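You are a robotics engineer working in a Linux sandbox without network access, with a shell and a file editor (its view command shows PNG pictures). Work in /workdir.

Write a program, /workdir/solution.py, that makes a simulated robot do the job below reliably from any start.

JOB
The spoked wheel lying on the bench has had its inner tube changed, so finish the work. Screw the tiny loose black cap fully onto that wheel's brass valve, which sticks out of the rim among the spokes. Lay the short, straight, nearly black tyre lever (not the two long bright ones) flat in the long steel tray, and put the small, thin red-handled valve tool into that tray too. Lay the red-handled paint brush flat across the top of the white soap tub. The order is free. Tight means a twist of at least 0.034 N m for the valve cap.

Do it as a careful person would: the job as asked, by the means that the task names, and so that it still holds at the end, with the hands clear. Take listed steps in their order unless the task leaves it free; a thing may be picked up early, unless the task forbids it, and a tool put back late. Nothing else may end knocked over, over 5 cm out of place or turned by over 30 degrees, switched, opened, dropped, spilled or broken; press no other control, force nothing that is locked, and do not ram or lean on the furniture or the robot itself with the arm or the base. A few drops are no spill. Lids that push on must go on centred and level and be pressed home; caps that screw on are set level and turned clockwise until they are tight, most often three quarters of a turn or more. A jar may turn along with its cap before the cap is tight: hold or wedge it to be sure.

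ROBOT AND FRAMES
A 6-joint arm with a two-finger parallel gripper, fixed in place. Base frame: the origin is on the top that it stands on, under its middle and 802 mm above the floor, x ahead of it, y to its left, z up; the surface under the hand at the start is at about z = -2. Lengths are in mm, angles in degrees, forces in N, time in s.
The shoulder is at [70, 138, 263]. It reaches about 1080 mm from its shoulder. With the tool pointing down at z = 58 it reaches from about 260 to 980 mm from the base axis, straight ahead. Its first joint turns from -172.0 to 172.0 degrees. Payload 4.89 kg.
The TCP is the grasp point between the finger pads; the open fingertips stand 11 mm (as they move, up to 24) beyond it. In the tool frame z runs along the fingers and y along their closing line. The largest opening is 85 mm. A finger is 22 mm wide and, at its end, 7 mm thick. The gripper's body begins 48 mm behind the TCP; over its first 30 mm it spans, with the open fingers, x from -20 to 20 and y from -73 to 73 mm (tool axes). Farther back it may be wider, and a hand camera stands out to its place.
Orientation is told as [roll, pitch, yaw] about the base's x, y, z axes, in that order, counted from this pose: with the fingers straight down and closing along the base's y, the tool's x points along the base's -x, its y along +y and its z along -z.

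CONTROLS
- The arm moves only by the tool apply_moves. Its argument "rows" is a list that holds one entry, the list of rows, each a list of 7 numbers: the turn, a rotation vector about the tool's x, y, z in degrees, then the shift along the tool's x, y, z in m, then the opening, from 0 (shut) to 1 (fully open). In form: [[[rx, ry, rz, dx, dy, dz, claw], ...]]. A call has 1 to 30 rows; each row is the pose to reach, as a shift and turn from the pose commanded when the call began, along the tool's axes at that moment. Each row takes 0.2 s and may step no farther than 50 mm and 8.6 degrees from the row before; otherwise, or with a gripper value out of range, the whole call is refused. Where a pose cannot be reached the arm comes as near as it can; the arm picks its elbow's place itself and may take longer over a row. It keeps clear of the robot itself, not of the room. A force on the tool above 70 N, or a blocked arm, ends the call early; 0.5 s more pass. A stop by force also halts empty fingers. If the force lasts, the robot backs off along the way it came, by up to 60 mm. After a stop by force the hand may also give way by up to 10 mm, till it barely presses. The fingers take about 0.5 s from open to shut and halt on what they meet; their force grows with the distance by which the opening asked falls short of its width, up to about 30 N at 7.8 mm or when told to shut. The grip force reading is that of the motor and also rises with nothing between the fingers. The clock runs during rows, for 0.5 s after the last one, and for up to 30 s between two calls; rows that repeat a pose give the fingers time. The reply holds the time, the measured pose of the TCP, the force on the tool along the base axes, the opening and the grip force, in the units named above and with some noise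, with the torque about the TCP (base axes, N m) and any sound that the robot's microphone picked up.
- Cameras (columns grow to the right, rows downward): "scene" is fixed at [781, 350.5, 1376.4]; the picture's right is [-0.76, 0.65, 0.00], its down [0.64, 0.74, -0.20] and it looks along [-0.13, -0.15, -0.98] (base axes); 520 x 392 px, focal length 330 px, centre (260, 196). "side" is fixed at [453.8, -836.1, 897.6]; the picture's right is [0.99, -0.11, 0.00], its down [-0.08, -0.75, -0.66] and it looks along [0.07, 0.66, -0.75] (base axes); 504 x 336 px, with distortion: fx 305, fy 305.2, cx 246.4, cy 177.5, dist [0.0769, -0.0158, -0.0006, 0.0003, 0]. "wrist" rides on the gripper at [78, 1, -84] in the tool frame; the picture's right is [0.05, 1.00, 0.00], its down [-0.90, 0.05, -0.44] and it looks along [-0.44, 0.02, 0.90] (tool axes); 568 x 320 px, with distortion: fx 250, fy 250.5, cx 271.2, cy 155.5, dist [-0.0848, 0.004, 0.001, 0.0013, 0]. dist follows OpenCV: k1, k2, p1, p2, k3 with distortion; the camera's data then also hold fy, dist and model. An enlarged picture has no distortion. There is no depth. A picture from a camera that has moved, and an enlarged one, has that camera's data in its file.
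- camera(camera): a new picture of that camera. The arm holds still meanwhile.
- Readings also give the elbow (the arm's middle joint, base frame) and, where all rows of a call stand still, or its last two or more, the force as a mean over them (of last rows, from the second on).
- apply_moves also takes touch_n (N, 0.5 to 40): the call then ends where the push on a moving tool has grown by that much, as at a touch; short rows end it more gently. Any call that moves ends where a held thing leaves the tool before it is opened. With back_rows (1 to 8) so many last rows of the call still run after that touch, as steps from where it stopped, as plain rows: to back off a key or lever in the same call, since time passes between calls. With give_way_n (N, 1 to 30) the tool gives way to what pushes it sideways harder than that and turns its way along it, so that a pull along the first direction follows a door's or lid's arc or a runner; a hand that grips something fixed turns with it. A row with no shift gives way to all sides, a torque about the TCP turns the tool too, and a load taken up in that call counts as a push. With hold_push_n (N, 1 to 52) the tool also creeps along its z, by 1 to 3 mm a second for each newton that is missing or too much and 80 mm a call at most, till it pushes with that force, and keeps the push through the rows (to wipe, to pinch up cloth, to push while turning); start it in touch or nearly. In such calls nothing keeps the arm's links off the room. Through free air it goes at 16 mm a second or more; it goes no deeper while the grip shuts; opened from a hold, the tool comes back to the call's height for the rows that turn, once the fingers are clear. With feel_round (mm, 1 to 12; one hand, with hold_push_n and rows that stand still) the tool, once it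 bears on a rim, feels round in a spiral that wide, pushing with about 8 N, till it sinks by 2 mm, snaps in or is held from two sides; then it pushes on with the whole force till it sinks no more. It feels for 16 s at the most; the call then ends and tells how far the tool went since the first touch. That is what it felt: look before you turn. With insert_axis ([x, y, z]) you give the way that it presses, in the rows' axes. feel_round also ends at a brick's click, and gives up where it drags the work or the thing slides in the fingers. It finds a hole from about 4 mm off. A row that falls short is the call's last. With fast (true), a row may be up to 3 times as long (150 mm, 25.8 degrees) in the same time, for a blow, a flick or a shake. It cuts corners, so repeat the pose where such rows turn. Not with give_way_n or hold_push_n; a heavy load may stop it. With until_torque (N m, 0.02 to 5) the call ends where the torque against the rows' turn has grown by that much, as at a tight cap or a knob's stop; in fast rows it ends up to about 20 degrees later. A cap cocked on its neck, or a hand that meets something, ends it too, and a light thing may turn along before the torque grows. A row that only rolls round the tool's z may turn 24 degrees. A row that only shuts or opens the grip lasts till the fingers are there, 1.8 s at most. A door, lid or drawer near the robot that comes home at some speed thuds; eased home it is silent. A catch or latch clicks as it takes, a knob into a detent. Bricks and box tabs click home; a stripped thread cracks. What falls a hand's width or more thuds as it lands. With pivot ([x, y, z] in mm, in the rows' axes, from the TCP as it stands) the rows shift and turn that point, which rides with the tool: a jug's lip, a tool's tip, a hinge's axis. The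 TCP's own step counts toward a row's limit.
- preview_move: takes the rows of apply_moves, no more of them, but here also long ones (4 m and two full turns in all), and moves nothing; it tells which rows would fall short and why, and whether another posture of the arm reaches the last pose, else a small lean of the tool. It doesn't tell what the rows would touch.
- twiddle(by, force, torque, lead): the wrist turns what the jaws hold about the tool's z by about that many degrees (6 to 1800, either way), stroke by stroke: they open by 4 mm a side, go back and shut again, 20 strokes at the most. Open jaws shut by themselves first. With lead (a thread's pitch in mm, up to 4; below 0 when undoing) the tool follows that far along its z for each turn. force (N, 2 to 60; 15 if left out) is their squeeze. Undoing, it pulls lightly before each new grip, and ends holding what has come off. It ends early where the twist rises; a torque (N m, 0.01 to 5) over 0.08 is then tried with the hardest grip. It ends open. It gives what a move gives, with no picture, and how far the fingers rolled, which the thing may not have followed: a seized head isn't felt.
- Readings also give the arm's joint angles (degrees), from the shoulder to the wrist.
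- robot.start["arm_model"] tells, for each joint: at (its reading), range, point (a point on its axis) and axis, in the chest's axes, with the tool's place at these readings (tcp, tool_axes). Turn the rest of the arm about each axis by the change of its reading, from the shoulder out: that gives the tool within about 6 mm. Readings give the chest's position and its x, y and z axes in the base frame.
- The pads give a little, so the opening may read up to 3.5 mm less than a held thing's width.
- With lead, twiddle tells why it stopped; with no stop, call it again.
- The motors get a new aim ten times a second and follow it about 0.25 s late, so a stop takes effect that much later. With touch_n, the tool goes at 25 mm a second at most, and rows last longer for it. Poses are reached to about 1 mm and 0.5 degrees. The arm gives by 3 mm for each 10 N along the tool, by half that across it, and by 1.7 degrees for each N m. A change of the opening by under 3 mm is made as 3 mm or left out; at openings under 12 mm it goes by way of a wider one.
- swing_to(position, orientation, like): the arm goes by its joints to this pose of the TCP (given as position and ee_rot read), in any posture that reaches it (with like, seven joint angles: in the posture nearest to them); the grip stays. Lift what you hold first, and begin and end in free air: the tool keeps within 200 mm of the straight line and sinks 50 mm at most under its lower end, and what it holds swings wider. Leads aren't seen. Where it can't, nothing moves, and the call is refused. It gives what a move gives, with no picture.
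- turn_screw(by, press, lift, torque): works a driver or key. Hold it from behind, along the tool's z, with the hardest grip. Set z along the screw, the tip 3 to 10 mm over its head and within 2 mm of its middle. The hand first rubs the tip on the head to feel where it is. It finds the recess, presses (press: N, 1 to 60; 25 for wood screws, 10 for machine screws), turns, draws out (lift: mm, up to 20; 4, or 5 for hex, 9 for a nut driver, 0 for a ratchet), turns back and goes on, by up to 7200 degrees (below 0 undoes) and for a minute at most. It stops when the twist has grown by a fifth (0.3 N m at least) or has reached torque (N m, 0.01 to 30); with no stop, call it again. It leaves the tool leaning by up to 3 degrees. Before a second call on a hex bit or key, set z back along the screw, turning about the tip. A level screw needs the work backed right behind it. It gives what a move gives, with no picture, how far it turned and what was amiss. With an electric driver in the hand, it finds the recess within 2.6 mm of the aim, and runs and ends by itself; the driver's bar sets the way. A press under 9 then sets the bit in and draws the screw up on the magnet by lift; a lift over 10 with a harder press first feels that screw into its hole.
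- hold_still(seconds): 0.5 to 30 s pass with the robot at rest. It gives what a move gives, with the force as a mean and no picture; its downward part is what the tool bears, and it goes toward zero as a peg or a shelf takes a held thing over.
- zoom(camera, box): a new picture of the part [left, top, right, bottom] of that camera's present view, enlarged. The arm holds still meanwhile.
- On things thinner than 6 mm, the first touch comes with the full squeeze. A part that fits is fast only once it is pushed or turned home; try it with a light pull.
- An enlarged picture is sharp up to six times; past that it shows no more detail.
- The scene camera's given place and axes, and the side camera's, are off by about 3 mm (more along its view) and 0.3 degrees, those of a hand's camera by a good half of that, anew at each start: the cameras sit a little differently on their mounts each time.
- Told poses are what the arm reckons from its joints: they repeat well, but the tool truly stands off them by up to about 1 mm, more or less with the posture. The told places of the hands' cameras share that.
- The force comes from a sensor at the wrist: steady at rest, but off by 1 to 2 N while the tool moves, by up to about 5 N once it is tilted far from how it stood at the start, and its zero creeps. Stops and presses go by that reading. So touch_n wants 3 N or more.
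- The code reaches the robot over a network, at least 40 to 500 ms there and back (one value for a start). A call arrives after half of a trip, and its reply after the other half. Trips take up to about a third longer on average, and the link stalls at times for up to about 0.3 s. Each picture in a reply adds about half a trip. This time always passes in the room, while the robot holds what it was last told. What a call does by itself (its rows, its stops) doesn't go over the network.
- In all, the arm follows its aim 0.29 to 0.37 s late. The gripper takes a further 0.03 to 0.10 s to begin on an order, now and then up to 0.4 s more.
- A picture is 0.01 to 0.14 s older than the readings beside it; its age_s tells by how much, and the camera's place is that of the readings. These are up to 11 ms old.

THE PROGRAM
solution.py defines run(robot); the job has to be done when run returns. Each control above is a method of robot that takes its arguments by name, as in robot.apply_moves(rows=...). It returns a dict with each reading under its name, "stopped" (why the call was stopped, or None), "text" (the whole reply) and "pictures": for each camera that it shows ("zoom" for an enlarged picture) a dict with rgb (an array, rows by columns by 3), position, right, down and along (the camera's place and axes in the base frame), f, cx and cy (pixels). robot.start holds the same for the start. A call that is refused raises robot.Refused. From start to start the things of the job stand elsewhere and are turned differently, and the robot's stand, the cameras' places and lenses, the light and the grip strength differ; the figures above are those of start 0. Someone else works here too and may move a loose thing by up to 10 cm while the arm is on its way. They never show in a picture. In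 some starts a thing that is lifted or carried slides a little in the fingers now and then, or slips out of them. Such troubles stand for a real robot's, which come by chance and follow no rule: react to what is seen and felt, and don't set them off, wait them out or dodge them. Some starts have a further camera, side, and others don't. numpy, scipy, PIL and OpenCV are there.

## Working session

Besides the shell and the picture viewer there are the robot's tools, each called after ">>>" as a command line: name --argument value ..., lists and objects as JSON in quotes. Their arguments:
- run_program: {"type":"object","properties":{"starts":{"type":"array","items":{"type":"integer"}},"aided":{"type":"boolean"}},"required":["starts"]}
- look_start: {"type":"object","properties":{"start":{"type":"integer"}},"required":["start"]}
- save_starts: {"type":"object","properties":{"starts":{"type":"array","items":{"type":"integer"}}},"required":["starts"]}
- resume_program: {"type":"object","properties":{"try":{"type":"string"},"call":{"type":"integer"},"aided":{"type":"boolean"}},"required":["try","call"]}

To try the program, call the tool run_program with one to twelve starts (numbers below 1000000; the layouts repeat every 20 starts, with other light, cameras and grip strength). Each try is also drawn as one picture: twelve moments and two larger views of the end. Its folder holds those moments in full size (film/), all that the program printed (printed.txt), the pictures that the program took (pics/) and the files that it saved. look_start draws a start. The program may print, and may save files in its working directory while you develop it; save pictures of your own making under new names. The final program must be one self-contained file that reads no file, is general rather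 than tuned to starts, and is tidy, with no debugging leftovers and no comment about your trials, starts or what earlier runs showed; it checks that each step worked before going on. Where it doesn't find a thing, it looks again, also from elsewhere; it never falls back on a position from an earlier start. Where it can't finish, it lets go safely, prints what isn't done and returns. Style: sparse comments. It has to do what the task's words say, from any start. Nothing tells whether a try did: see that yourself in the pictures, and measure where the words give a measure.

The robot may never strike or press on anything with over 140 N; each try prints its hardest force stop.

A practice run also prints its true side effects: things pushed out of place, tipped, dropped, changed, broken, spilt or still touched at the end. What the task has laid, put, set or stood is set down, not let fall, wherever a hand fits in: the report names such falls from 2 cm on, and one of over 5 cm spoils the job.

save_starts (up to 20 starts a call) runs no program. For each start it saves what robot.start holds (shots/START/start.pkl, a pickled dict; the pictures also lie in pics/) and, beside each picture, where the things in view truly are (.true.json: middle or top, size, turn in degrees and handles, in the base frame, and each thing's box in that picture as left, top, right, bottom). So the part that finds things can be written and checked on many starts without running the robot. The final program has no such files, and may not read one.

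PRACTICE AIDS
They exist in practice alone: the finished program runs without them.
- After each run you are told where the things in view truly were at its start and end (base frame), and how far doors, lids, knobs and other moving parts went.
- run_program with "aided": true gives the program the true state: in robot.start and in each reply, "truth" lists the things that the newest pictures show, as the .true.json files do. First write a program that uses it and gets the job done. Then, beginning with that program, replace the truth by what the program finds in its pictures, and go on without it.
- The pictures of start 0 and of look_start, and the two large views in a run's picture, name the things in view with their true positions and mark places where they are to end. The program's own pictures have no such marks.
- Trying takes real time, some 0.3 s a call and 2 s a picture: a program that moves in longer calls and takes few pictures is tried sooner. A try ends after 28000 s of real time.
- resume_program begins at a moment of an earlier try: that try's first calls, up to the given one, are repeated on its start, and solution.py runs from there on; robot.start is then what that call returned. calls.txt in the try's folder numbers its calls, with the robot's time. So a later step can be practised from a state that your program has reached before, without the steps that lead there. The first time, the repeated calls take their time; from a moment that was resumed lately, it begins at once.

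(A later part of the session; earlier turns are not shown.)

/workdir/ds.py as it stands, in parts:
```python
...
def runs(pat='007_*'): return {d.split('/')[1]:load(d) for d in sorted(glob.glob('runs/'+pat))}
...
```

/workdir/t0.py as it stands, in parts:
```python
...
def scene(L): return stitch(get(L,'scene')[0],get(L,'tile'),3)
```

View /workdir/pics/a.png

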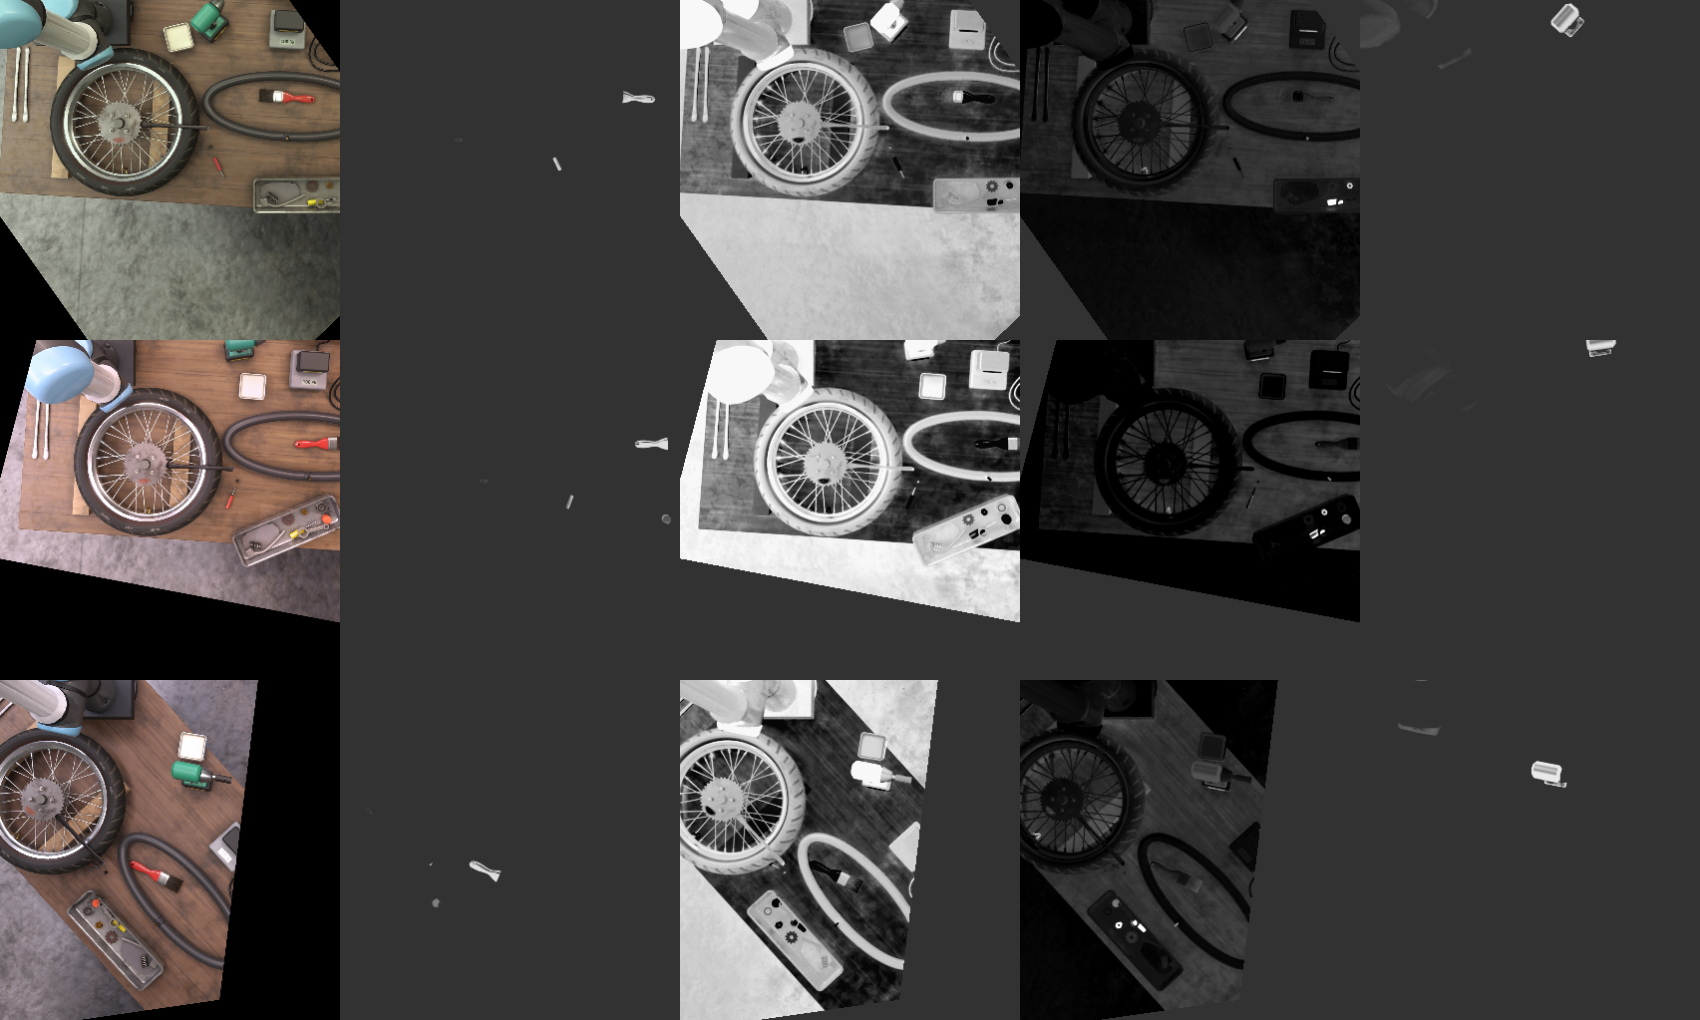

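View /workdir/pics/b.png

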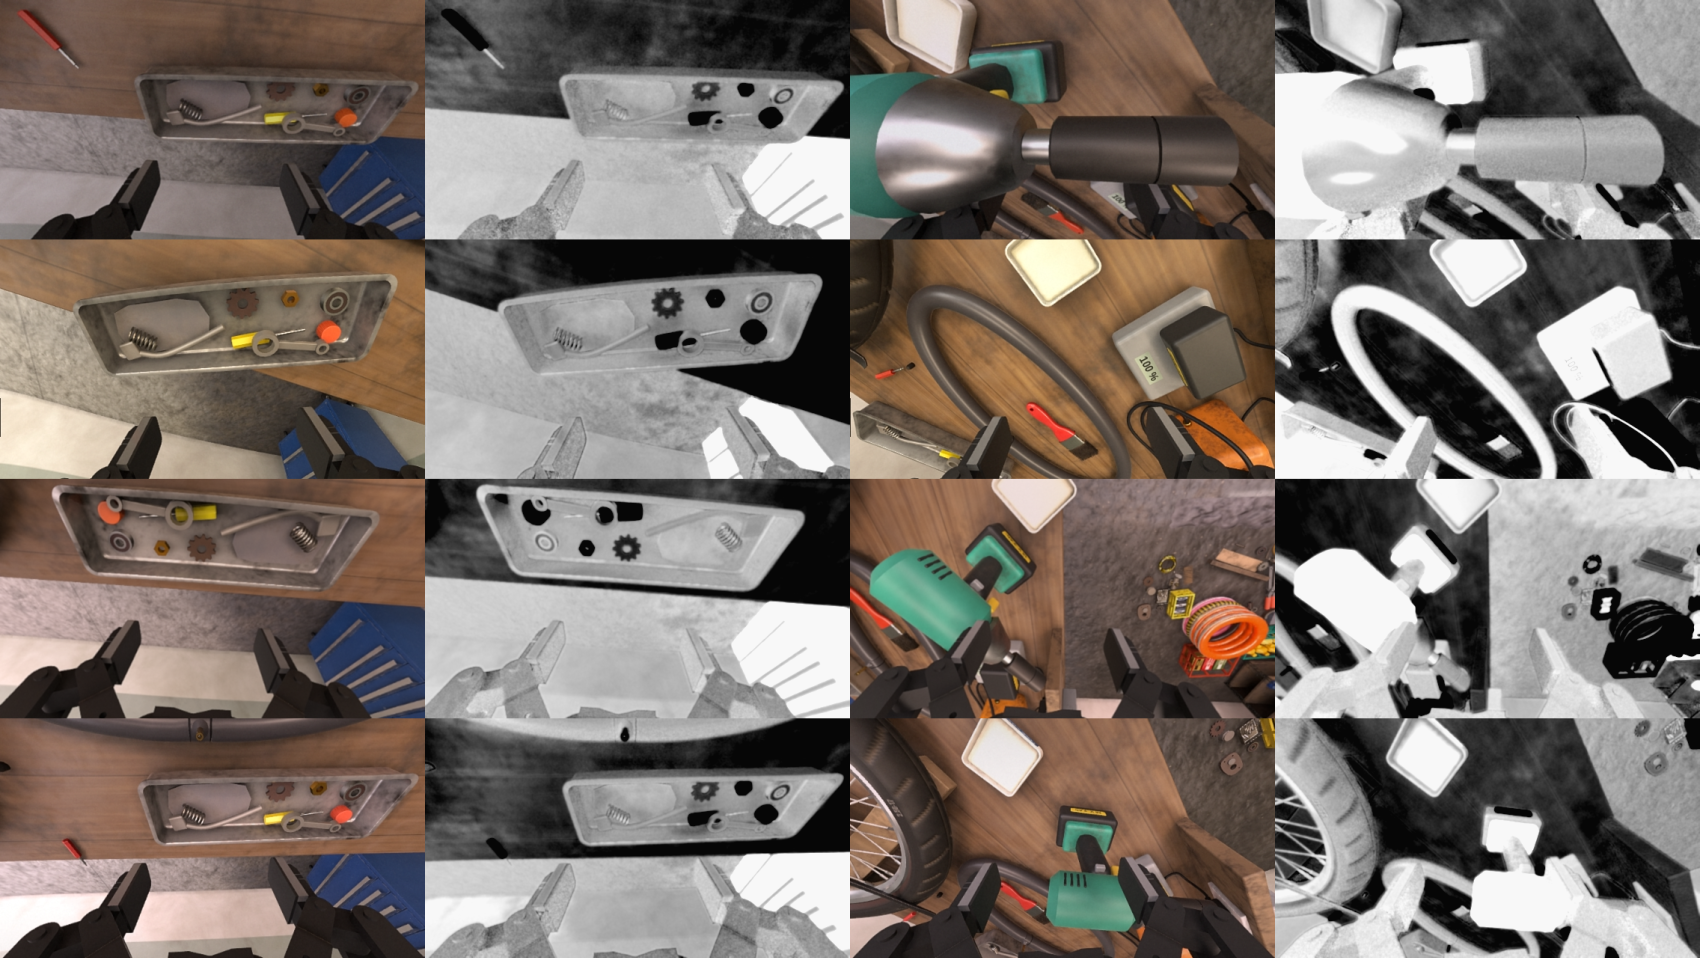

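```bash
cd /workdir && ls && cat src/a_head.py src/b_view.py
```

```text
ds.py
lib.py
mont.py
ortho.py
pics
runs
shots
sol.py
solution.py
src
start0
t0.py
tr.py
"""Finish a tube change: cap onto the valve, lever and valve tool into the tray, brush onto the tub.

Lengths are in mm and angles in degrees. The pose of a thing is [x, y, z of its underside, yaw, slope].
"""
import itertools
from dataclasses import dataclass

import cv2
import numpy as np
from scipy import ndimage
from scipy.optimize import least_squares
from scipy.spatial.transform import Rotation

UP = np.array([0.0, 0.0, 1.0])
FINGERS_DOWN = np.diag([-1.0, 1.0, -1.0])


class Trouble(Exception):
    """A step did not work out; it may be tried again."""


# ---------------------------------------------------------------- geometry

def norm(v):
    return np.linalg.norm(v, axis=-1)


def unit(v):
    return v / np.maximum(norm(v), 1e-9)[..., None]


def wrap(angle, period=360):
    return (angle + period / 2) % period - period / 2


def heading(angle):
    a = np.radians(angle)
    return np.stack([np.cos(a), np.sin(a), 0 * a], -1)


def bearing(v):
    return np.degrees(np.arctan2(v[..., 1], v[..., 0]))


def turn(vector):
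    return Rotation.from_rotvec(vector, degrees=True).as_matrix()


def turn_of(matrix):
    return Rotation.from_matrix(matrix).as_rotvec(degrees=True)


def axes_of(pose):
    """Columns: along the thing, to its left, and up from it."""
    pose = np.asarray(pose, float)
    ahead, slope = heading(pose[..., 3]), np.radians(pose[..., 4])[..., None]
    return np.stack([ahead * np.cos(slope) + UP * np.sin(slope), heading(pose[..., 3] + 90),
                     UP * np.cos(slope) - ahead * np.sin(slope)], -1)


def to_base(pose, points):
    return pose[:3] + np.asarray(points, float) @ axes_of(pose).T


def to_thing(pose, points):
    return (points - pose[:3]) @ axes_of(pose)


def pose_at(point, yaw=0.0, slope=0.0):
    return np.array([*point, yaw, slope], float)


def crossing(origins, directions):
    """The point nearest to all the rays, and the widest miss."""
    across = [np.eye(3) - np.outer(d, d) for d in unit(np.array(directions))]
    point = np.linalg.lstsq(sum(across), sum(m @ o for m, o in zip(across, origins)), rcond=None)[0]
    return point, max(norm(m @ (point - o)) for m, o in zip(across, origins))


def box_distance(points, low, high):
    out = np.maximum(np.subtract(low, points), np.subtract(points, high))
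    return norm(np.maximum(out, 0)) + np.minimum(out.max(-1), 0)


def rod_distance(points, a, b, radius):
    a, way = np.asarray(a, float), np.subtract(b, a)
    along = np.clip((points - a) @ way / (way @ way), 0, 1)
    return norm(points - a - along[..., None] * way) - radius


# ---------------------------------------------------------------- pictures

class View:
    """A picture with its camera, and maps of colour cues that bear up under a colour cast."""

    def __init__(self, picture):
        self.rgb = np.asarray(picture["rgb"], np.float32)
        self.size = np.array(self.rgb.shape[1::-1])
        self.eye = np.array(picture["position"], float)
        self.axes = np.array([picture[k] for k in ("right", "down", "along")], float)
        self.focal = np.array([picture["f"], picture.get("fy", picture["f"])], float)
        self.centre = np.array([picture["cx"], picture["cy"]], float)
        self.dist = picture.get("dist")
        self.hidden = np.zeros(self.rgb.shape[:2], np.uint8)
        self.cues = {}

    def pixels(self, points):
        local = (points - self.eye) @ self.axes.T
        depth = np.maximum(local[..., 2], 1.0)
        x, y = np.clip(local[..., 0] / depth, -9, 9), np.clip(local[..., 1] / depth, -9, 9)
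        if self.dist is not None:
            k1, k2, p1, p2, k3 = self.dist
            r2 = np.minimum(x * x + y * y, 2.5)
            gain = 1 + r2 * (k1 + r2 * (k2 + r2 * k3))
            x, y = (x * gain + 2 * p1 * x * y + p2 * (r2 + 2 * x * x),
                    y * gain + 2 * p2 * x * y + p1 * (r2 + 2 * y * y))
        return np.stack([x, y], -1) * self.focal + self.centre

    def grain(self, point):
        """The size of a pixel at that point."""
        return norm(point - self.eye) / self.focal[0]

    def cue(self, name):
        if not self.cues:
            r, g, b = np.moveaxis(np.log(cv2.GaussianBlur(self.rgb, (0, 0), 0.7) + 8), -1, 0)
            light = (r + 2 * g + b) / 4
            brown = (r - b > 0.25) & (r - b < 1.3) & (r > g) & (light > 3.7) & (self.hidden == 0)
            wood_rg, wood_gb = (np.median((r - g)[brown]), np.median((g - b)[brown])) if brown.any() else (0.3, 0.25)
            rg, gb = r - g - wood_rg, g - b - wood_gb
            self.cues = {"light": light / 0.6, "dark": -light / 0.5, "white": np.minimum(r, b + 0.2) / 0.8,
                         "red": np.clip(rg - 0.5 * gb - 0.15, 0, 0.7) / 0.45,
                         "grey": np.clip(-rg - gb, -0.1, 0.45) / 0.25,
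                         "yellow": np.clip(gb, -0.2, 1.0) / 0.4,
                         "green": np.clip(-rg - 0.45, 0, 0.5) / 0.3}
            for cue in self.cues.values():
                cue[self.hidden > 0] = np.nan
        return self.cues[name]

    def read(self, name, points):
        """A cue at points of the room; NaN where they are out of sight."""
        at = self.pixels(np.asarray(points, float)).astype(np.float32)
        flat = at.reshape(-1, at.shape[-2] if at.ndim > 1 else 1, 2)
        return cv2.remap(self.cue(name), flat, None, cv2.INTER_LINEAR, borderValue=np.nan).reshape(at.shape[:-1])

    def hide(self, corners):
        outline = cv2.convexHull(np.round(self.pixels(corners)).astype(np.int32))
        cv2.fillConvexPoly(self.hidden, outline, 1)


def stitch(whole, tiles, times):
    """One sharp picture out of enlarged parts of a fixed camera's view."""
    height, width = whole["rgb"].shape[:2]
    sharp = {k: whole[k] for k in ("position", "right", "down", "along")}
    sharp.update({k: whole[k] * times for k in ("f", "cx", "cy")})
    sharp["rgb"] = cv2.resize(np.asarray(whole["rgb"], np.uint8), (width * times, height * times))
    for tile in tiles:
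        scale = sharp["f"] / tile["f"]
        onto = np.array([[scale, 0, sharp["cx"] - scale * tile["cx"]], [0, scale, sharp["cy"] - scale * tile["cy"]]])
        cv2.warpAffine(np.asarray(tile["rgb"], np.uint8), onto, (width * times, height * times), sharp["rgb"],
                       borderMode=cv2.BORDER_TRANSPARENT)
    return View(sharp)


def level_grid(middle, cells, cell):
    steps = np.arange(-cells, cells + 1) * cell
    x, y = np.meshgrid(steps, steps, indexing="ij")
    return np.asarray(middle, float) + np.stack([x, y, 0 * x], -1)
```

```bash
cd /workdir && cat lib.py ds.py t0.py mont.py ortho.py tr.py && cat solution.py | tail -150
```

```text
import numpy as np, cv2, pickle
from scipy.spatial.transform import Rotation as Rot
np.set_printoptions(precision=2, suppress=True)
R0 = np.diag([-1.0, 1.0, -1.0])
def rot(roll=0, pitch=0, yaw=0):
    return Rot.from_euler('xyz', [roll, pitch, yaw], degrees=True).as_matrix() @ R0
LOG=open('log.txt','w') if __name__!='lib' else None
def log(*a): print(*a, file=LOG, flush=True)
class Arm:
    def __init__(s, robot):
        s.r = robot; s.take(robot.start); s.claw = min(1.0, robot.start['opening']/85)
        s.cp, s.cR = s.p.copy(), s.R.copy()
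        s.log=[]; s.T={}; s.upd(robot.start)
    def upd(s, rep):
        for t in rep.get('truth') or []: s.T[t['name']]=t
    def take(s, rep):
        s.last = rep
        if 'position' in rep:
            s.p = np.array(rep['position'], float); s.R = rot(*rep['ee_rot'])
        return rep
    def rows(s, p, R, claw, step=40, turn=8):
        d = s.cR.T @ (np.array(p, float) - s.cp); w = Rot.from_matrix(s.cR.T @ R).as_rotvec(degrees=True)
        n = int(max(1, np.ceil(np.linalg.norm(d)/step), np.ceil(np.linalg.norm(w)/turn)))
        return [[*(w*k/n), *(d*k/n/1000), claw] for k in range(1, n+1)]
    def go(s, p, R=None, claw=None, step=40, hold=0, **kw):
        R = s.cR if R is None else R
        if claw is not None: s.claw = claw
        while True:
            rows = s.rows(p, R, s.claw, step); rows += [rows[-1]]*hold
            rep = s.take(s.r.apply_moves(rows=[[list(map(float, r)) for r in rows[:30]]], **kw))
            l = np.array(rows[:30][-1]); d = s.cR @ l[3:6]*1000
            if rep['stopped']:
                f = np.clip((s.p-s.cp)@d/max(d@d,1e-9),0,1); l=l*f; d=d*f
            s.cp = s.cp + d; s.cR = s.cR @ Rot.from_rotvec(l[:3], degrees=True).as_matrix()
            if len(rows) <= 30 or rep['stopped']: break
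        log('go', np.round(p,1), '->', rep['position'], rep['ee_rot'], (rep['stopped'] or '')[:70], rep['wrist_force'], rep['wrist_torque'], rep['opening'], rep['grasp_force'])
        return rep
    def fine(s, p, R, n=3):
        s.go(p,R)
        for k in range(n):
            e = np.array(p)-s.p; dR = R@s.R.T
            if np.linalg.norm(e)<0.2: break
            s.go(s.cp+e, dR@s.cR)
    def pic(s, cam, box=None, tag=''):
        rep = s.r.camera(camera=cam) if box is None else s.r.zoom(camera=cam, box=[int(b) for b in box])
        c = rep['pictures'][cam if box is None else 'zoom']
        s.upd(rep)
        s.log.append((tag, c, dict(s.T), s.p.copy(), s.R.copy(), s.last['opening']))
        pickle.dump(s.log, open('log.pkl','wb'))
        s.lastpic = rep
        return c
def project(c, P):
    d = np.array(P, float) - c['position']
    x, y, z = d @ c['right'], d @ c['down'], d @ c['along']
    x, y = x/z, y/z
    if 'dist' in c:
        k1,k2,p1,p2,k3 = c['dist']; r2 = x*x+y*y; g = 1+k1*r2+k2*r2*r2+k3*r2**3
        x, y = x*g+2*p1*x*y+p2*(r2+2*x*x), y*g+p1*(r2+2*y*y)+2*p2*x*y
    return np.stack([c['cx']+c['f']*x, c['cy']+c.get('fy', c['f'])*y], -1)
import pickle,glob,numpy as np,cv2
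def load(d):
    out=[]
    with open(d+'/log.pkl','rb') as f:
        while True:
            try: out.append(pickle.load(f))
            except EOFError: return out
def runs(pat='007_*'): return {d.split('/')[1]:load(d) for d in sorted(glob.glob('runs/'+pat))}
def grid(ims,cols,out='pics/a.png',W=1700):
    h=max(i.shape[0] for i in ims); w=max(i.shape[1] for i in ims)
    G=np.zeros((h*((len(ims)+cols-1)//cols),w*cols,3),np.uint8)
    for k,i in enumerate(ims):
        if i.ndim==2: i=np.dstack([i]*3)
        G[h*(k//cols):h*(k//cols)+i.shape[0],w*(k%cols):w*(k%cols)+i.shape[1]]=np.clip(i,0,255)
    if G.shape[1]>W: G=cv2.resize(G,None,fx=W/G.shape[1],fy=W/G.shape[1],interpolation=cv2.INTER_AREA)
    cv2.imwrite(out,G[...,::-1])
from ds import *
import os
os.system('cat src/[a-z]_*.py > sol.py')
from sol import *
np.set_printoptions(precision=1, suppress=True, linewidth=200)
def get(L,tag): return [l[1] for l in L if l[0]==tag]
def scene(L): return stitch(get(L,'scene')[0],get(L,'tile'),3)
import sys,glob
from PIL import Image, ImageDraw
out=sys.argv[1]; cols=int(sys.argv[2]); fs=sys.argv[3:]
ims=[Image.open(f).convert('RGB') for f in fs]
w=max(i.width for i in ims); h=max(i.height for i in ims)
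W=Image.new('RGB',(w*cols,h*((len(ims)+cols-1)//cols)))
for k,(i,f) in enumerate(zip(ims,fs)):
    ImageDraw.Draw(i).text((2,2),f.replace('runs/','').replace('pics/',''),fill=(255,255,0))
    W.paste(i,(w*(k%cols),h*(k//cols)))
if W.width>1750: W=W.resize((1750,int(W.height*1750/W.width)),Image.LANCZOS)
W.save(out)
import pickle, numpy as np, cv2
from lib import *
def orth(c,ctr,yaw,z,hu,hv,s,st=20):
    u=np.array([np.cos(np.radians(yaw)),np.sin(np.radians(yaw)),0]); v=np.array([-u[1],u[0],0])
    a,b=np.meshgrid(np.arange(-hu*s,hu*s)/s, -np.arange(-hv*s,hv*s)/s)
    P=np.array([ctr[0],ctr[1],z])+a[...,None]*u+b[...,None]*v
    q=project(c,P).astype(np.float32)
    im=cv2.remap(c['rgb'],q[...,0],q[...,1],cv2.INTER_CUBIC)
    im=(255*(im/255.)**.8).astype(np.uint8)
    ov=im.copy()
    for k in range(-480,480,st):
        cv2.line(ov,(0,int((hv-k)*s)),(9999,int((hv-k)*s)),(0,255,0),1); cv2.line(ov,(int((hu+k)*s),0),(int((hu+k)*s),9999),(0,255,0),1)
    im=cv2.addWeighted(im,.8,ov,.2,0)
    for k in range(-480,480,st):
        cv2.putText(im,str(k),(0,int((hv-k)*s)),0,.4,(255,255,0)); cv2.putText(im,str(k),(int((hu+k)*s),im.shape[0]-4),0,.4,(255,255,0))
    return im
import json,pickle,glob
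for s in range(20):
    d=pickle.load(open(f'shots/{s}/start.pkl','rb'))
    th={}
    for f in glob.glob(f'shots/{s}/pics/*.true.json'):
        for t in json.load(open(f))['things']: th[t['name']]=t
    print('--',s,d['position'],d['ee_rot'],list(d['pictures']),d['pictures']['scene']['position'],d['pictures']['scene']['f'], d['pictures']['wrist']['f'])
    for n,t in sorted(th.items()):
        if 'bead' in n or 'impact s' in n or 'switch' in n or n=='steel tray': continue
        print('   ',n,t.get('centre',t.get('top')),t.get('size'),t.get('yaw'),t.get('tilt'),t.get('foot_top_z'))
import numpy as np, cv2, pickle
from scipy.spatial.transform import Rotation as Rot
np.set_printoptions(precision=2, suppress=True)
R0 = np.diag([-1.0, 1.0, -1.0])
def rot(roll=0, pitch=0, yaw=0):
    return Rot.from_euler('xyz', [roll, pitch, yaw], degrees=True).as_matrix() @ R0
LOG=open('log.txt','w') if __name__!='lib' else None
def log(*a): print(*a, file=LOG, flush=True)
class Arm:
    def __init__(s, robot):
        s.r = robot; s.take(robot.start); s.claw = min(1.0, robot.start['opening']/85)
        s.cp, s.cR = s.p.copy(), s.R.copy()
        s.log=[]; s.T={}; s.upd(robot.start)
    def upd(s, rep):
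        for t in rep.get('truth') or []: s.T[t['name']]=t
    def take(s, rep):
        s.last = rep
        if 'position' in rep:
            s.p = np.array(rep['position'], float); s.R = rot(*rep['ee_rot'])
        return rep
    def rows(s, p, R, claw, step=40, turn=8):
        d = s.cR.T @ (np.array(p, float) - s.cp); w = Rot.from_matrix(s.cR.T @ R).as_rotvec(degrees=True)
        n = int(max(1, np.ceil(np.linalg.norm(d)/step), np.ceil(np.linalg.norm(w)/turn)))
        return [[*(w*k/n), *(d*k/n/1000), claw] for k in range(1, n+1)]
    def go(s, p, R=None, claw=None, step=40, hold=0, **kw):
        R = s.cR if R is None else R
        if claw is not None: s.claw = claw
        while True:
            rows = s.rows(p, R, s.claw, step); rows += [rows[-1]]*hold
            rep = s.take(s.r.apply_moves(rows=[[list(map(float, r)) for r in rows[:30]]], **kw))
            l = np.array(rows[:30][-1]); d = s.cR @ l[3:6]*1000
            if rep['stopped']:
                f = np.clip((s.p-s.cp)@d/max(d@d,1e-9),0,1); l=l*f; d=d*f
            s.cp = s.cp + d; s.cR = s.cR @ Rot.from_rotvec(l[:3], degrees=True).as_matrix()
            if len(rows) <= 30 or rep['stopped']: break
        log('go', np.round(p,1), '->', rep['position'], rep['ee_rot'], (rep['stopped'] or '')[:70], rep['wrist_force'], rep['wrist_torque'], rep['opening'], rep['grasp_force'])
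        return rep
    def fine(s, p, R, n=3):
        s.go(p,R)
        for k in range(n):
            e = np.array(p)-s.p; dR = R@s.R.T
            if np.linalg.norm(e)<0.2: break
            s.go(s.cp+e, dR@s.cR)
    def pic(s, cam, box=None, tag=''):
        rep = s.r.camera(camera=cam) if box is None else s.r.zoom(camera=cam, box=[int(b) for b in box])
        c = rep['pictures'][cam if box is None else 'zoom']
        s.upd(rep)
        s.log.append((tag, c, dict(s.T), s.p.copy(), s.R.copy(), s.last['opening']))
        pickle.dump(s.log[-1], open('log.pkl','ab'))
        s.lastpic = rep
        return c
def project(c, P):
    d = np.array(P, float) - c['position']
    x, y, z = d @ c['right'], d @ c['down'], d @ c['along']
    x, y = x/z, y/z
    if 'dist' in c:
        k1,k2,p1,p2,k3 = c['dist']; r2 = x*x+y*y; g = 1+k1*r2+k2*r2*r2+k3*r2**3
        x, y = x*g+2*p1*x*y+p2*(r2+2*x*x), y*g+p1*(r2+2*y*y)+2*p2*x*y
    return np.stack([c['cx']+c['f']*x, c['cy']+c.get('fy', c['f'])*y], -1)
def run(robot):
    a = Arm(robot); T=a.T
    def U(d): return np.array([np.cos(np.radians(d)), np.sin(np.radians(d)), 0])
    def az(p): return np.degrees(np.arctan2(p[1], p[0]-60))
    st = robot.start['pictures']['wrist']; p0,Rs=a.p.copy(),a.R.copy()
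    def zoomat(P, half, tag):
        c=dict(st); M=a.R@Rs.T
        for k in ('right','down','along'): c[k]=M@st[k]
        c['position']=a.p+M@(st['position']-p0)
        q = project(c, P); q=np.clip(q,[half,half*.56],[568-half,320-half*.56])
        a.pic('wrist', [q[0]-half, q[1]-half*.56, q[0]+half, q[1]+half*.56], tag)
    w=T['rear wheel']; c=np.array(w['centre']); zb=T['long steel tray']['foot_top_z'][0]; c[2]=zb
    Z=np.array([0,0,1.])
    a.go(520*U((az(c)+az(a.p))/2)+Z*380)
    k=az(c)-55; a.go(520*U(k)+Z*380, rot(0,0,k))
    a.pic('scene',None,'scene')
    if 'side' in robot.start['pictures']: a.pic('side',None,'side')
    for j in range(3):
        for i in range(3): a.pic('scene',[i*172,j*130,i*172+176,j*130+132],'tile')
    v=c+171*U(w['yaw']-85)+Z*112; k=az(v)-15
    a.go(v+Z*110, rot(0,0,k)); a.pic('wrist',None,'valve_far')
    if 'valve pin' in T: v=np.array(T['valve pin']['centre'])+Z*3
    zoomat(v,110,'valve_mid')
    for d,h,t in ((-120,50,0),(-40,50,20),(40,50,0),(120,50,20)):
        R=rot(0,t,k+d); a.go(v-R[:,2]*h, R); zoomat(v,48,'valve')
    a.pic('wrist',None,'valve_full')
    l=np.array(T['worn tyre lever']['centre'])
    a.go(l+Z*110, rot(0,0,w['yaw']-90)); a.pic('wrist',None,'lever')
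    a.go(l+Z*110+U(w['yaw']-90)*90, rot(0,25,w['yaw']-90)); a.pic('wrist',None,'lever')
    def inward(p):
        y=np.degrees(np.arctan2(c[1]-p[1],c[0]-p[0])); k=az(p)-11
        return k+np.clip((y-k+180)%360-180,-150,150)
    cur=[w['yaw']-90]
    def to(p,y,t=0):
        a.go((a.cp+p)/2+Z*20, rot(0,0,(y+cur[0])/2)); a.go(p,rot(0,t,y)); cur[0]=y
    p=c+340*U(w['yaw']-18); to(p+Z*170, inward(p)); a.pic('wrist',None,'cap_far')
    if 'valve cap' in T:
        p=np.array(T['valve cap']['centre']); zoomat(p,100,'cap_mid')
        for d in (0,1):
            y=inward(p); y-=d*70*np.sign(y-az(p)); to(p+Z*150,y); zoomat(p,48,'cap')
    p=np.array(T['red valve tool']['centre']); q=p*min(1,930/np.linalg.norm(p)); to(q+Z*165, inward(p)); a.pic('wrist',None,'tool'); zoomat(p,130,'tool_zoom')
    p=np.array(T['long steel tray']['centre']); q=p*min(1,980/np.linalg.norm(p)); y=(T['long steel tray']['yaw']-90-az(p)+90)%180-90+az(p)
    to(q+Z*200, y, -15); a.pic('wrist',None,'tray')
    to(q+Z*130, az(p), -15); a.pic('wrist',None,'tray')
    p=np.array(T['soap brush']['centre']); q=p*min(1,930/np.linalg.norm(p)); to(q+Z*170, az(p)-30); a.pic('wrist',None,'brush')
    a.go(q*[.8,.8,0]+Z*300)
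    p=np.array(T['tyre soap tub']['centre']); to(p*[1.1,1.1,0]+Z*290, az(p)-20); a.pic('wrist',None,'tub')
```

```bash
cd /workdir && cat > v1.py <<'E'
from t0 import *
R=runs()
L=R['007_start22']
v=scene(L)
cv2.imwrite('pics/a.png',v.rgb[...,::-1])
for n,t in L[-1][2].items(): print(n,{k:t[k] for k in t if k!='name' and k!='box'})
E
python v1.py
```

```text
worn tyre lever {'centre': [615.0, -6.0, 108.0], 'size': [250.0, 18.0, 10.0], 'yaw': 45.0, 'tilt': 4, 'foot_top_z': [96.0, 121.0]}
steel tray {'top': [1043.0, 123.0, 0.0], 'size': [414.0, 119.0], 'yaw': 55.0}
rear wheel {'centre': [473.0, -148.0, 68.0], 'size': [566.0, 566.0, 123.0], 'yaw': 45.0, 'tilt': 0, 'foot_top_z': [7.0, 130.0]}
red valve tool {'centre': [865.0, -125.0, 2.0], 'size': [92.0, 14.0, 12.0], 'yaw': -7.0, 'tilt': 0, 'foot_top_z': [-4.0, 8.0]}
long steel tray {'centre': [1043.0, 123.0, 21.0], 'size': [420.0, 125.0, 50.0], 'yaw': 55.0, 'tilt': 0, 'foot_top_z': [-4.0, 46.0]}
soap brush {'centre': [872.0, 438.0, 4.0], 'size': [220.0, 51.0, 17.0], 'yaw': -128.0, 'tilt': 0, 'foot_top_z': [-4.0, 12.0], 'handles': [[911.0, 489.0, 3.0]]}
tyre soap tub {'centre': [307.0, 187.0, 13.0], 'size': [100.0, 100.0, 35.0], 'yaw': 54.0, 'tilt': 0, 'foot_top_z': [-4.0, 31.0]}
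sprocket nut {'centre': [473.0, -109.0, 121.0], 'size': [16.0, 14.0, 8.0], 'yaw': 45.0, 'tilt': 0, 'foot_top_z': [117.0, 125.0]}
sixteenth length of the rear tyre bead {'centre': [666.0, -18.0, 92.0], 'moves': 'turns', 'axis': [-0.56, 0.83, 0.0], 'pivot': [680.0, -8.0, 97.0], 'now': -0.0, 'shut_open': [0.0, 85.0]}
first length of the rear tyre bead {'centre': [601.0, 46.0, 92.0], 'moves': 'turns', 'axis': [-0.83, 0.55, 0.0], 'pivot': [611.0, 60.0, 97.0], 'now': -0.0, 'shut_open': [0.0, 85.0]}
fifteenth length of the rear tyre bead {'centre': [701.0, -102.0, 92.0], 'moves': 'turns', 'axis': [-0.2, 0.98, 0.0], 'pivot': [718.0, -98.0, 97.0], 'now': -0.0, 'shut_open': [0.0, 85.0]}
rear sprocket {'centre': [473.0, -148.0, 114.0], 'size': [162.0, 162.0, 6.0], 'yaw': 45.0, 'tilt': 0, 'foot_top_z': [111.0, 117.0]}
second length of the rear tyre bead {'centre': [517.0, 80.0, 92.0], 'moves': 'turns', 'axis': [-0.98, 0.19, 0.0], 'pivot': [521.0, 97.0, 97.0], 'now': -0.0, 'shut_open': [0.0, 85.0]}
ninth length of the rear tyre bead {'centre': [345.0, -342.0, 92.0], 'moves': 'turns', 'axis': [0.83, -0.55, 0.0], 'pivot': [335.0, -357.0, 97.0], 'now': -0.0, 'shut_open': [0.0, 85.0]}
eighth length of the rear tyre bead {'centre': [280.0, -279.0, 92.0], 'moves': 'turns', 'axis': [0.56, -0.83, 0.0], 'pivot': [266.0, -288.0, 97.0], 'now': -0.0, 'shut_open': [0.0, 85.0]}
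long tyre lever {'centre': [75.0, -346.0, 0.0], 'size': [300.0, 18.0, 10.0], 'yaw': 135.0, 'tilt': 0, 'foot_top_z': [-4.0, 5.0]}
tenth length of the rear tyre bead {'centre': [429.0, -377.0, 92.0], 'moves': 'turns', 'axis': [0.98, -0.19, 0.0], 'pivot': [426.0, -394.0, 97.0], 'now': -0.0, 'shut_open': [0.0, 85.0]}
wooden bearer {'centre': [557.0, -63.0, 10.0], 'size': [67.0, 491.0, 30.0], 'yaw': 45.0, 'tilt': 0, 'foot_top_z': [-4.0, 25.0]}
seventh length of the rear tyre bead {'centre': [245.0, -195.0, 92.0], 'moves': 'turns', 'axis': [0.2, -0.98, 0.0], 'pivot': [228.0, -198.0, 97.0], 'now': -0.0, 'shut_open': [0.0, 85.0]}
thirteenth length of the rear tyre bead {'centre': [667.0, -277.0, 92.0], 'moves': 'turns', 'axis': [0.55, 0.83, 0.0], 'pivot': [682.0, -286.0, 97.0], 'now': -0.0, 'shut_open': [0.0, 85.0]}
twelfth length of the rear tyre bead {'centre': [603.0, -341.0, 92.0], 'moves': 'turns', 'axis': [0.83, 0.56, 0.0], 'pivot': [613.0, -356.0, 97.0], 'now': -0.0, 'shut_open': [0.0, 85.0]}
fourteenth length of the rear tyre bead {'centre': [701.0, -193.0, 92.0], 'moves': 'turns', 'axis': [0.19, 0.98, 0.0], 'pivot': [719.0, -196.0, 97.0], 'now': -0.0, 'shut_open': [0.0, 85.0]}
eleventh length of the rear tyre bead {'centre': [520.0, -376.0, 92.0], 'moves': 'turns', 'axis': [0.98, 0.2, 0.0], 'pivot': [523.0, -393.0, 97.0], 'now': -0.0, 'shut_open': [0.0, 85.0]}
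valve pin {'centre': [605.0, -258.0, 105.0], 'moves': 'slides', 'axis': [0.0, 0.0, -1.0], 'now': -0.0, 'shut_open': [0.0, 2.0]}
valve cap {'centre': [756.0, 9.0, 3.0], 'size': [13.0, 12.0, 15.0], 'yaw': 40.0, 'tilt': 0, 'foot_top_z': [-4.0, 11.0]}
valve spring {'centre': [974.0, 0.0, 18.0], 'size': [50.0, 25.0, 25.0], 'yaw': 21.0, 'tilt': 0, 'foot_top_z': [6.0, 30.0]}
grey cover plate {'centre': [983.0, 32.0, 3.0], 'size': [155.0, 90.0, 6.0], 'yaw': 55.0, 'tilt': 0, 'foot_top_z': [0.0, 6.0]}
bent brake lever {'centre': [1010.0, 28.0, 11.0], 'size': [180.0, 50.0, 15.0], 'yaw': 68.0, 'tilt': 180, 'foot_top_z': [3.0, 19.0]}
old sprocket {'centre': [1034.0, 153.0, 2.0], 'size': [45.0, 44.0, 6.0], 'yaw': 55.0, 'tilt': 0, 'foot_top_z': [0.0, 5.0]}
small yellow screwdriver {'centre': [1104.0, 154.0, 8.0], 'size': [111.0, 17.0, 21.0], 'yaw': 63.0, 'tilt': 31, 'foot_top_z': [-5.0, 21.0]}
connecting rod {'centre': [1130.0, 175.0, 25.0], 'size': [125.0, 41.0, 14.0], 'yaw': 47.0, 'tilt': 1, 'foot_top_z': [17.0, 33.0]}
brass nut {'centre': [1072.0, 212.0, 6.0], 'size': [28.0, 24.0, 12.0], 'yaw': 55.0, 'tilt': 0, 'foot_top_z': [0.0, 11.0]}
new inner tube valve {'centre': [927.0, 274.0, 32.0], 'size': [28.0, 36.0, 72.0], 'yaw': 45.0, 'tilt': 1, 'foot_top_z': [-4.0, 69.0]}
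wheel bearing {'centre': [1119.0, 265.0, 6.0], 'size': [40.0, 39.0, 12.0], 'yaw': 55.0, 'tilt': 0, 'foot_top_z': [0.0, 12.0]}
new inner tube {'centre': [842.0, 358.0, 15.0], 'corners': [[1031.0, 606.0, 15.0], [596.0, 167.0, 15.0], [673.0, 113.0, 15.0], [1086.0, 530.0, 15.0]], 'top_z': 15.0}
inflator hose {'centre': [868.0, 675.0, 19.0], 'corners': [[700.0, 641.0, 122.0], [781.0, 545.0, 0.0], [1055.0, 824.0, 0.0], [1017.0, 863.0, 0.0]], 'top_z': 159.0}
air chuck {'centre': [751.0, 701.0, 153.0], 'size': [32.0, 19.0, 39.0], 'yaw': 45.0, 'tilt': 0, 'foot_top_z': [133.0, 172.0]}
battery charger {'centre': [614.0, 556.0, 18.0], 'size': [140.0, 150.0, 45.0], 'yaw': 45.0, 'tilt': 0, 'foot_top_z': [-4.0, 41.0]}
battery pack {'centre': [453.0, 463.0, 23.0], 'size': [112.0, 74.0, 54.0], 'yaw': 98.0, 'tilt': 180, 'foot_top_z': [-4.0, 50.0]}
tyre inflator {'centre': [818.0, 741.0, 83.0], 'size': [230.0, 130.0, 176.0], 'yaw': 45.0, 'tilt': 0, 'foot_top_z': [-4.0, 171.0], 'handles': [[822.0, 787.0, 161.0]]}
inflator switch {'centre': [885.0, 765.0, 129.0], 'moves': 'turns', 'axis': [-0.71, 0.7, 0.0], 'pivot': [886.0, 766.0, 126.0], 'now': -12.0, 'shut_open': [-12.0, 12.0]}
third length of the rear tyre bead {'centre': [427.0, 79.0, 92.0], 'moves': 'turns', 'axis': [-0.98, -0.2, 0.0], 'pivot': [423.0, 97.0, 97.0], 'now': -0.0, 'shut_open': [0.0, 85.0]}
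cordless impact wrench {'centre': [451.0, 473.0, 140.0], 'size': [136.0, 60.0, 179.0], 'yaw': 98.0, 'tilt': 180, 'foot_top_z': [50.0, 229.0]}
impact wrench direction switch {'centre': [456.0, 468.0, 163.0], 'moves': 'slides', 'axis': [-0.99, -0.14, 0.0], 'now': 0.0, 'shut_open': [0.0, 8.0]}
fourth length of the rear tyre bead {'centre': [343.0, 44.0, 92.0], 'moves': 'turns', 'axis': [-0.83, -0.56, 0.0], 'pivot': [333.0, 59.0, 97.0], 'now': -0.0, 'shut_open': [0.0, 85.0]}
impact wrench trigger {'centre': [448.0, 497.0, 151.0], 'moves': 'slides', 'axis': [0.14, -0.99, 0.0], 'now': -0.0, 'shut_open': [0.0, 7.0]}
fifth length of the rear tyre bead {'centre': [279.0, -20.0, 92.0], 'moves': 'turns', 'axis': [-0.55, -0.83, 0.0], 'pivot': [264.0, -11.0, 97.0], 'now': -0.0, 'shut_open': [0.0, 85.0]}
impact socket {'centre': [438.0, 573.0, 198.0], 'moves': 'turns', 'axis': [-0.14, 0.99, 0.0], 'pivot': [442.0, 540.0, 198.0], 'now': -0.0, 'shut_open': [0.0, 360.0]}[ WARN:0@0.370] global loadsave.cpp:1063 imwrite_ Unsupported depth image for selected encoder is fallbacked to CV_8U.
```

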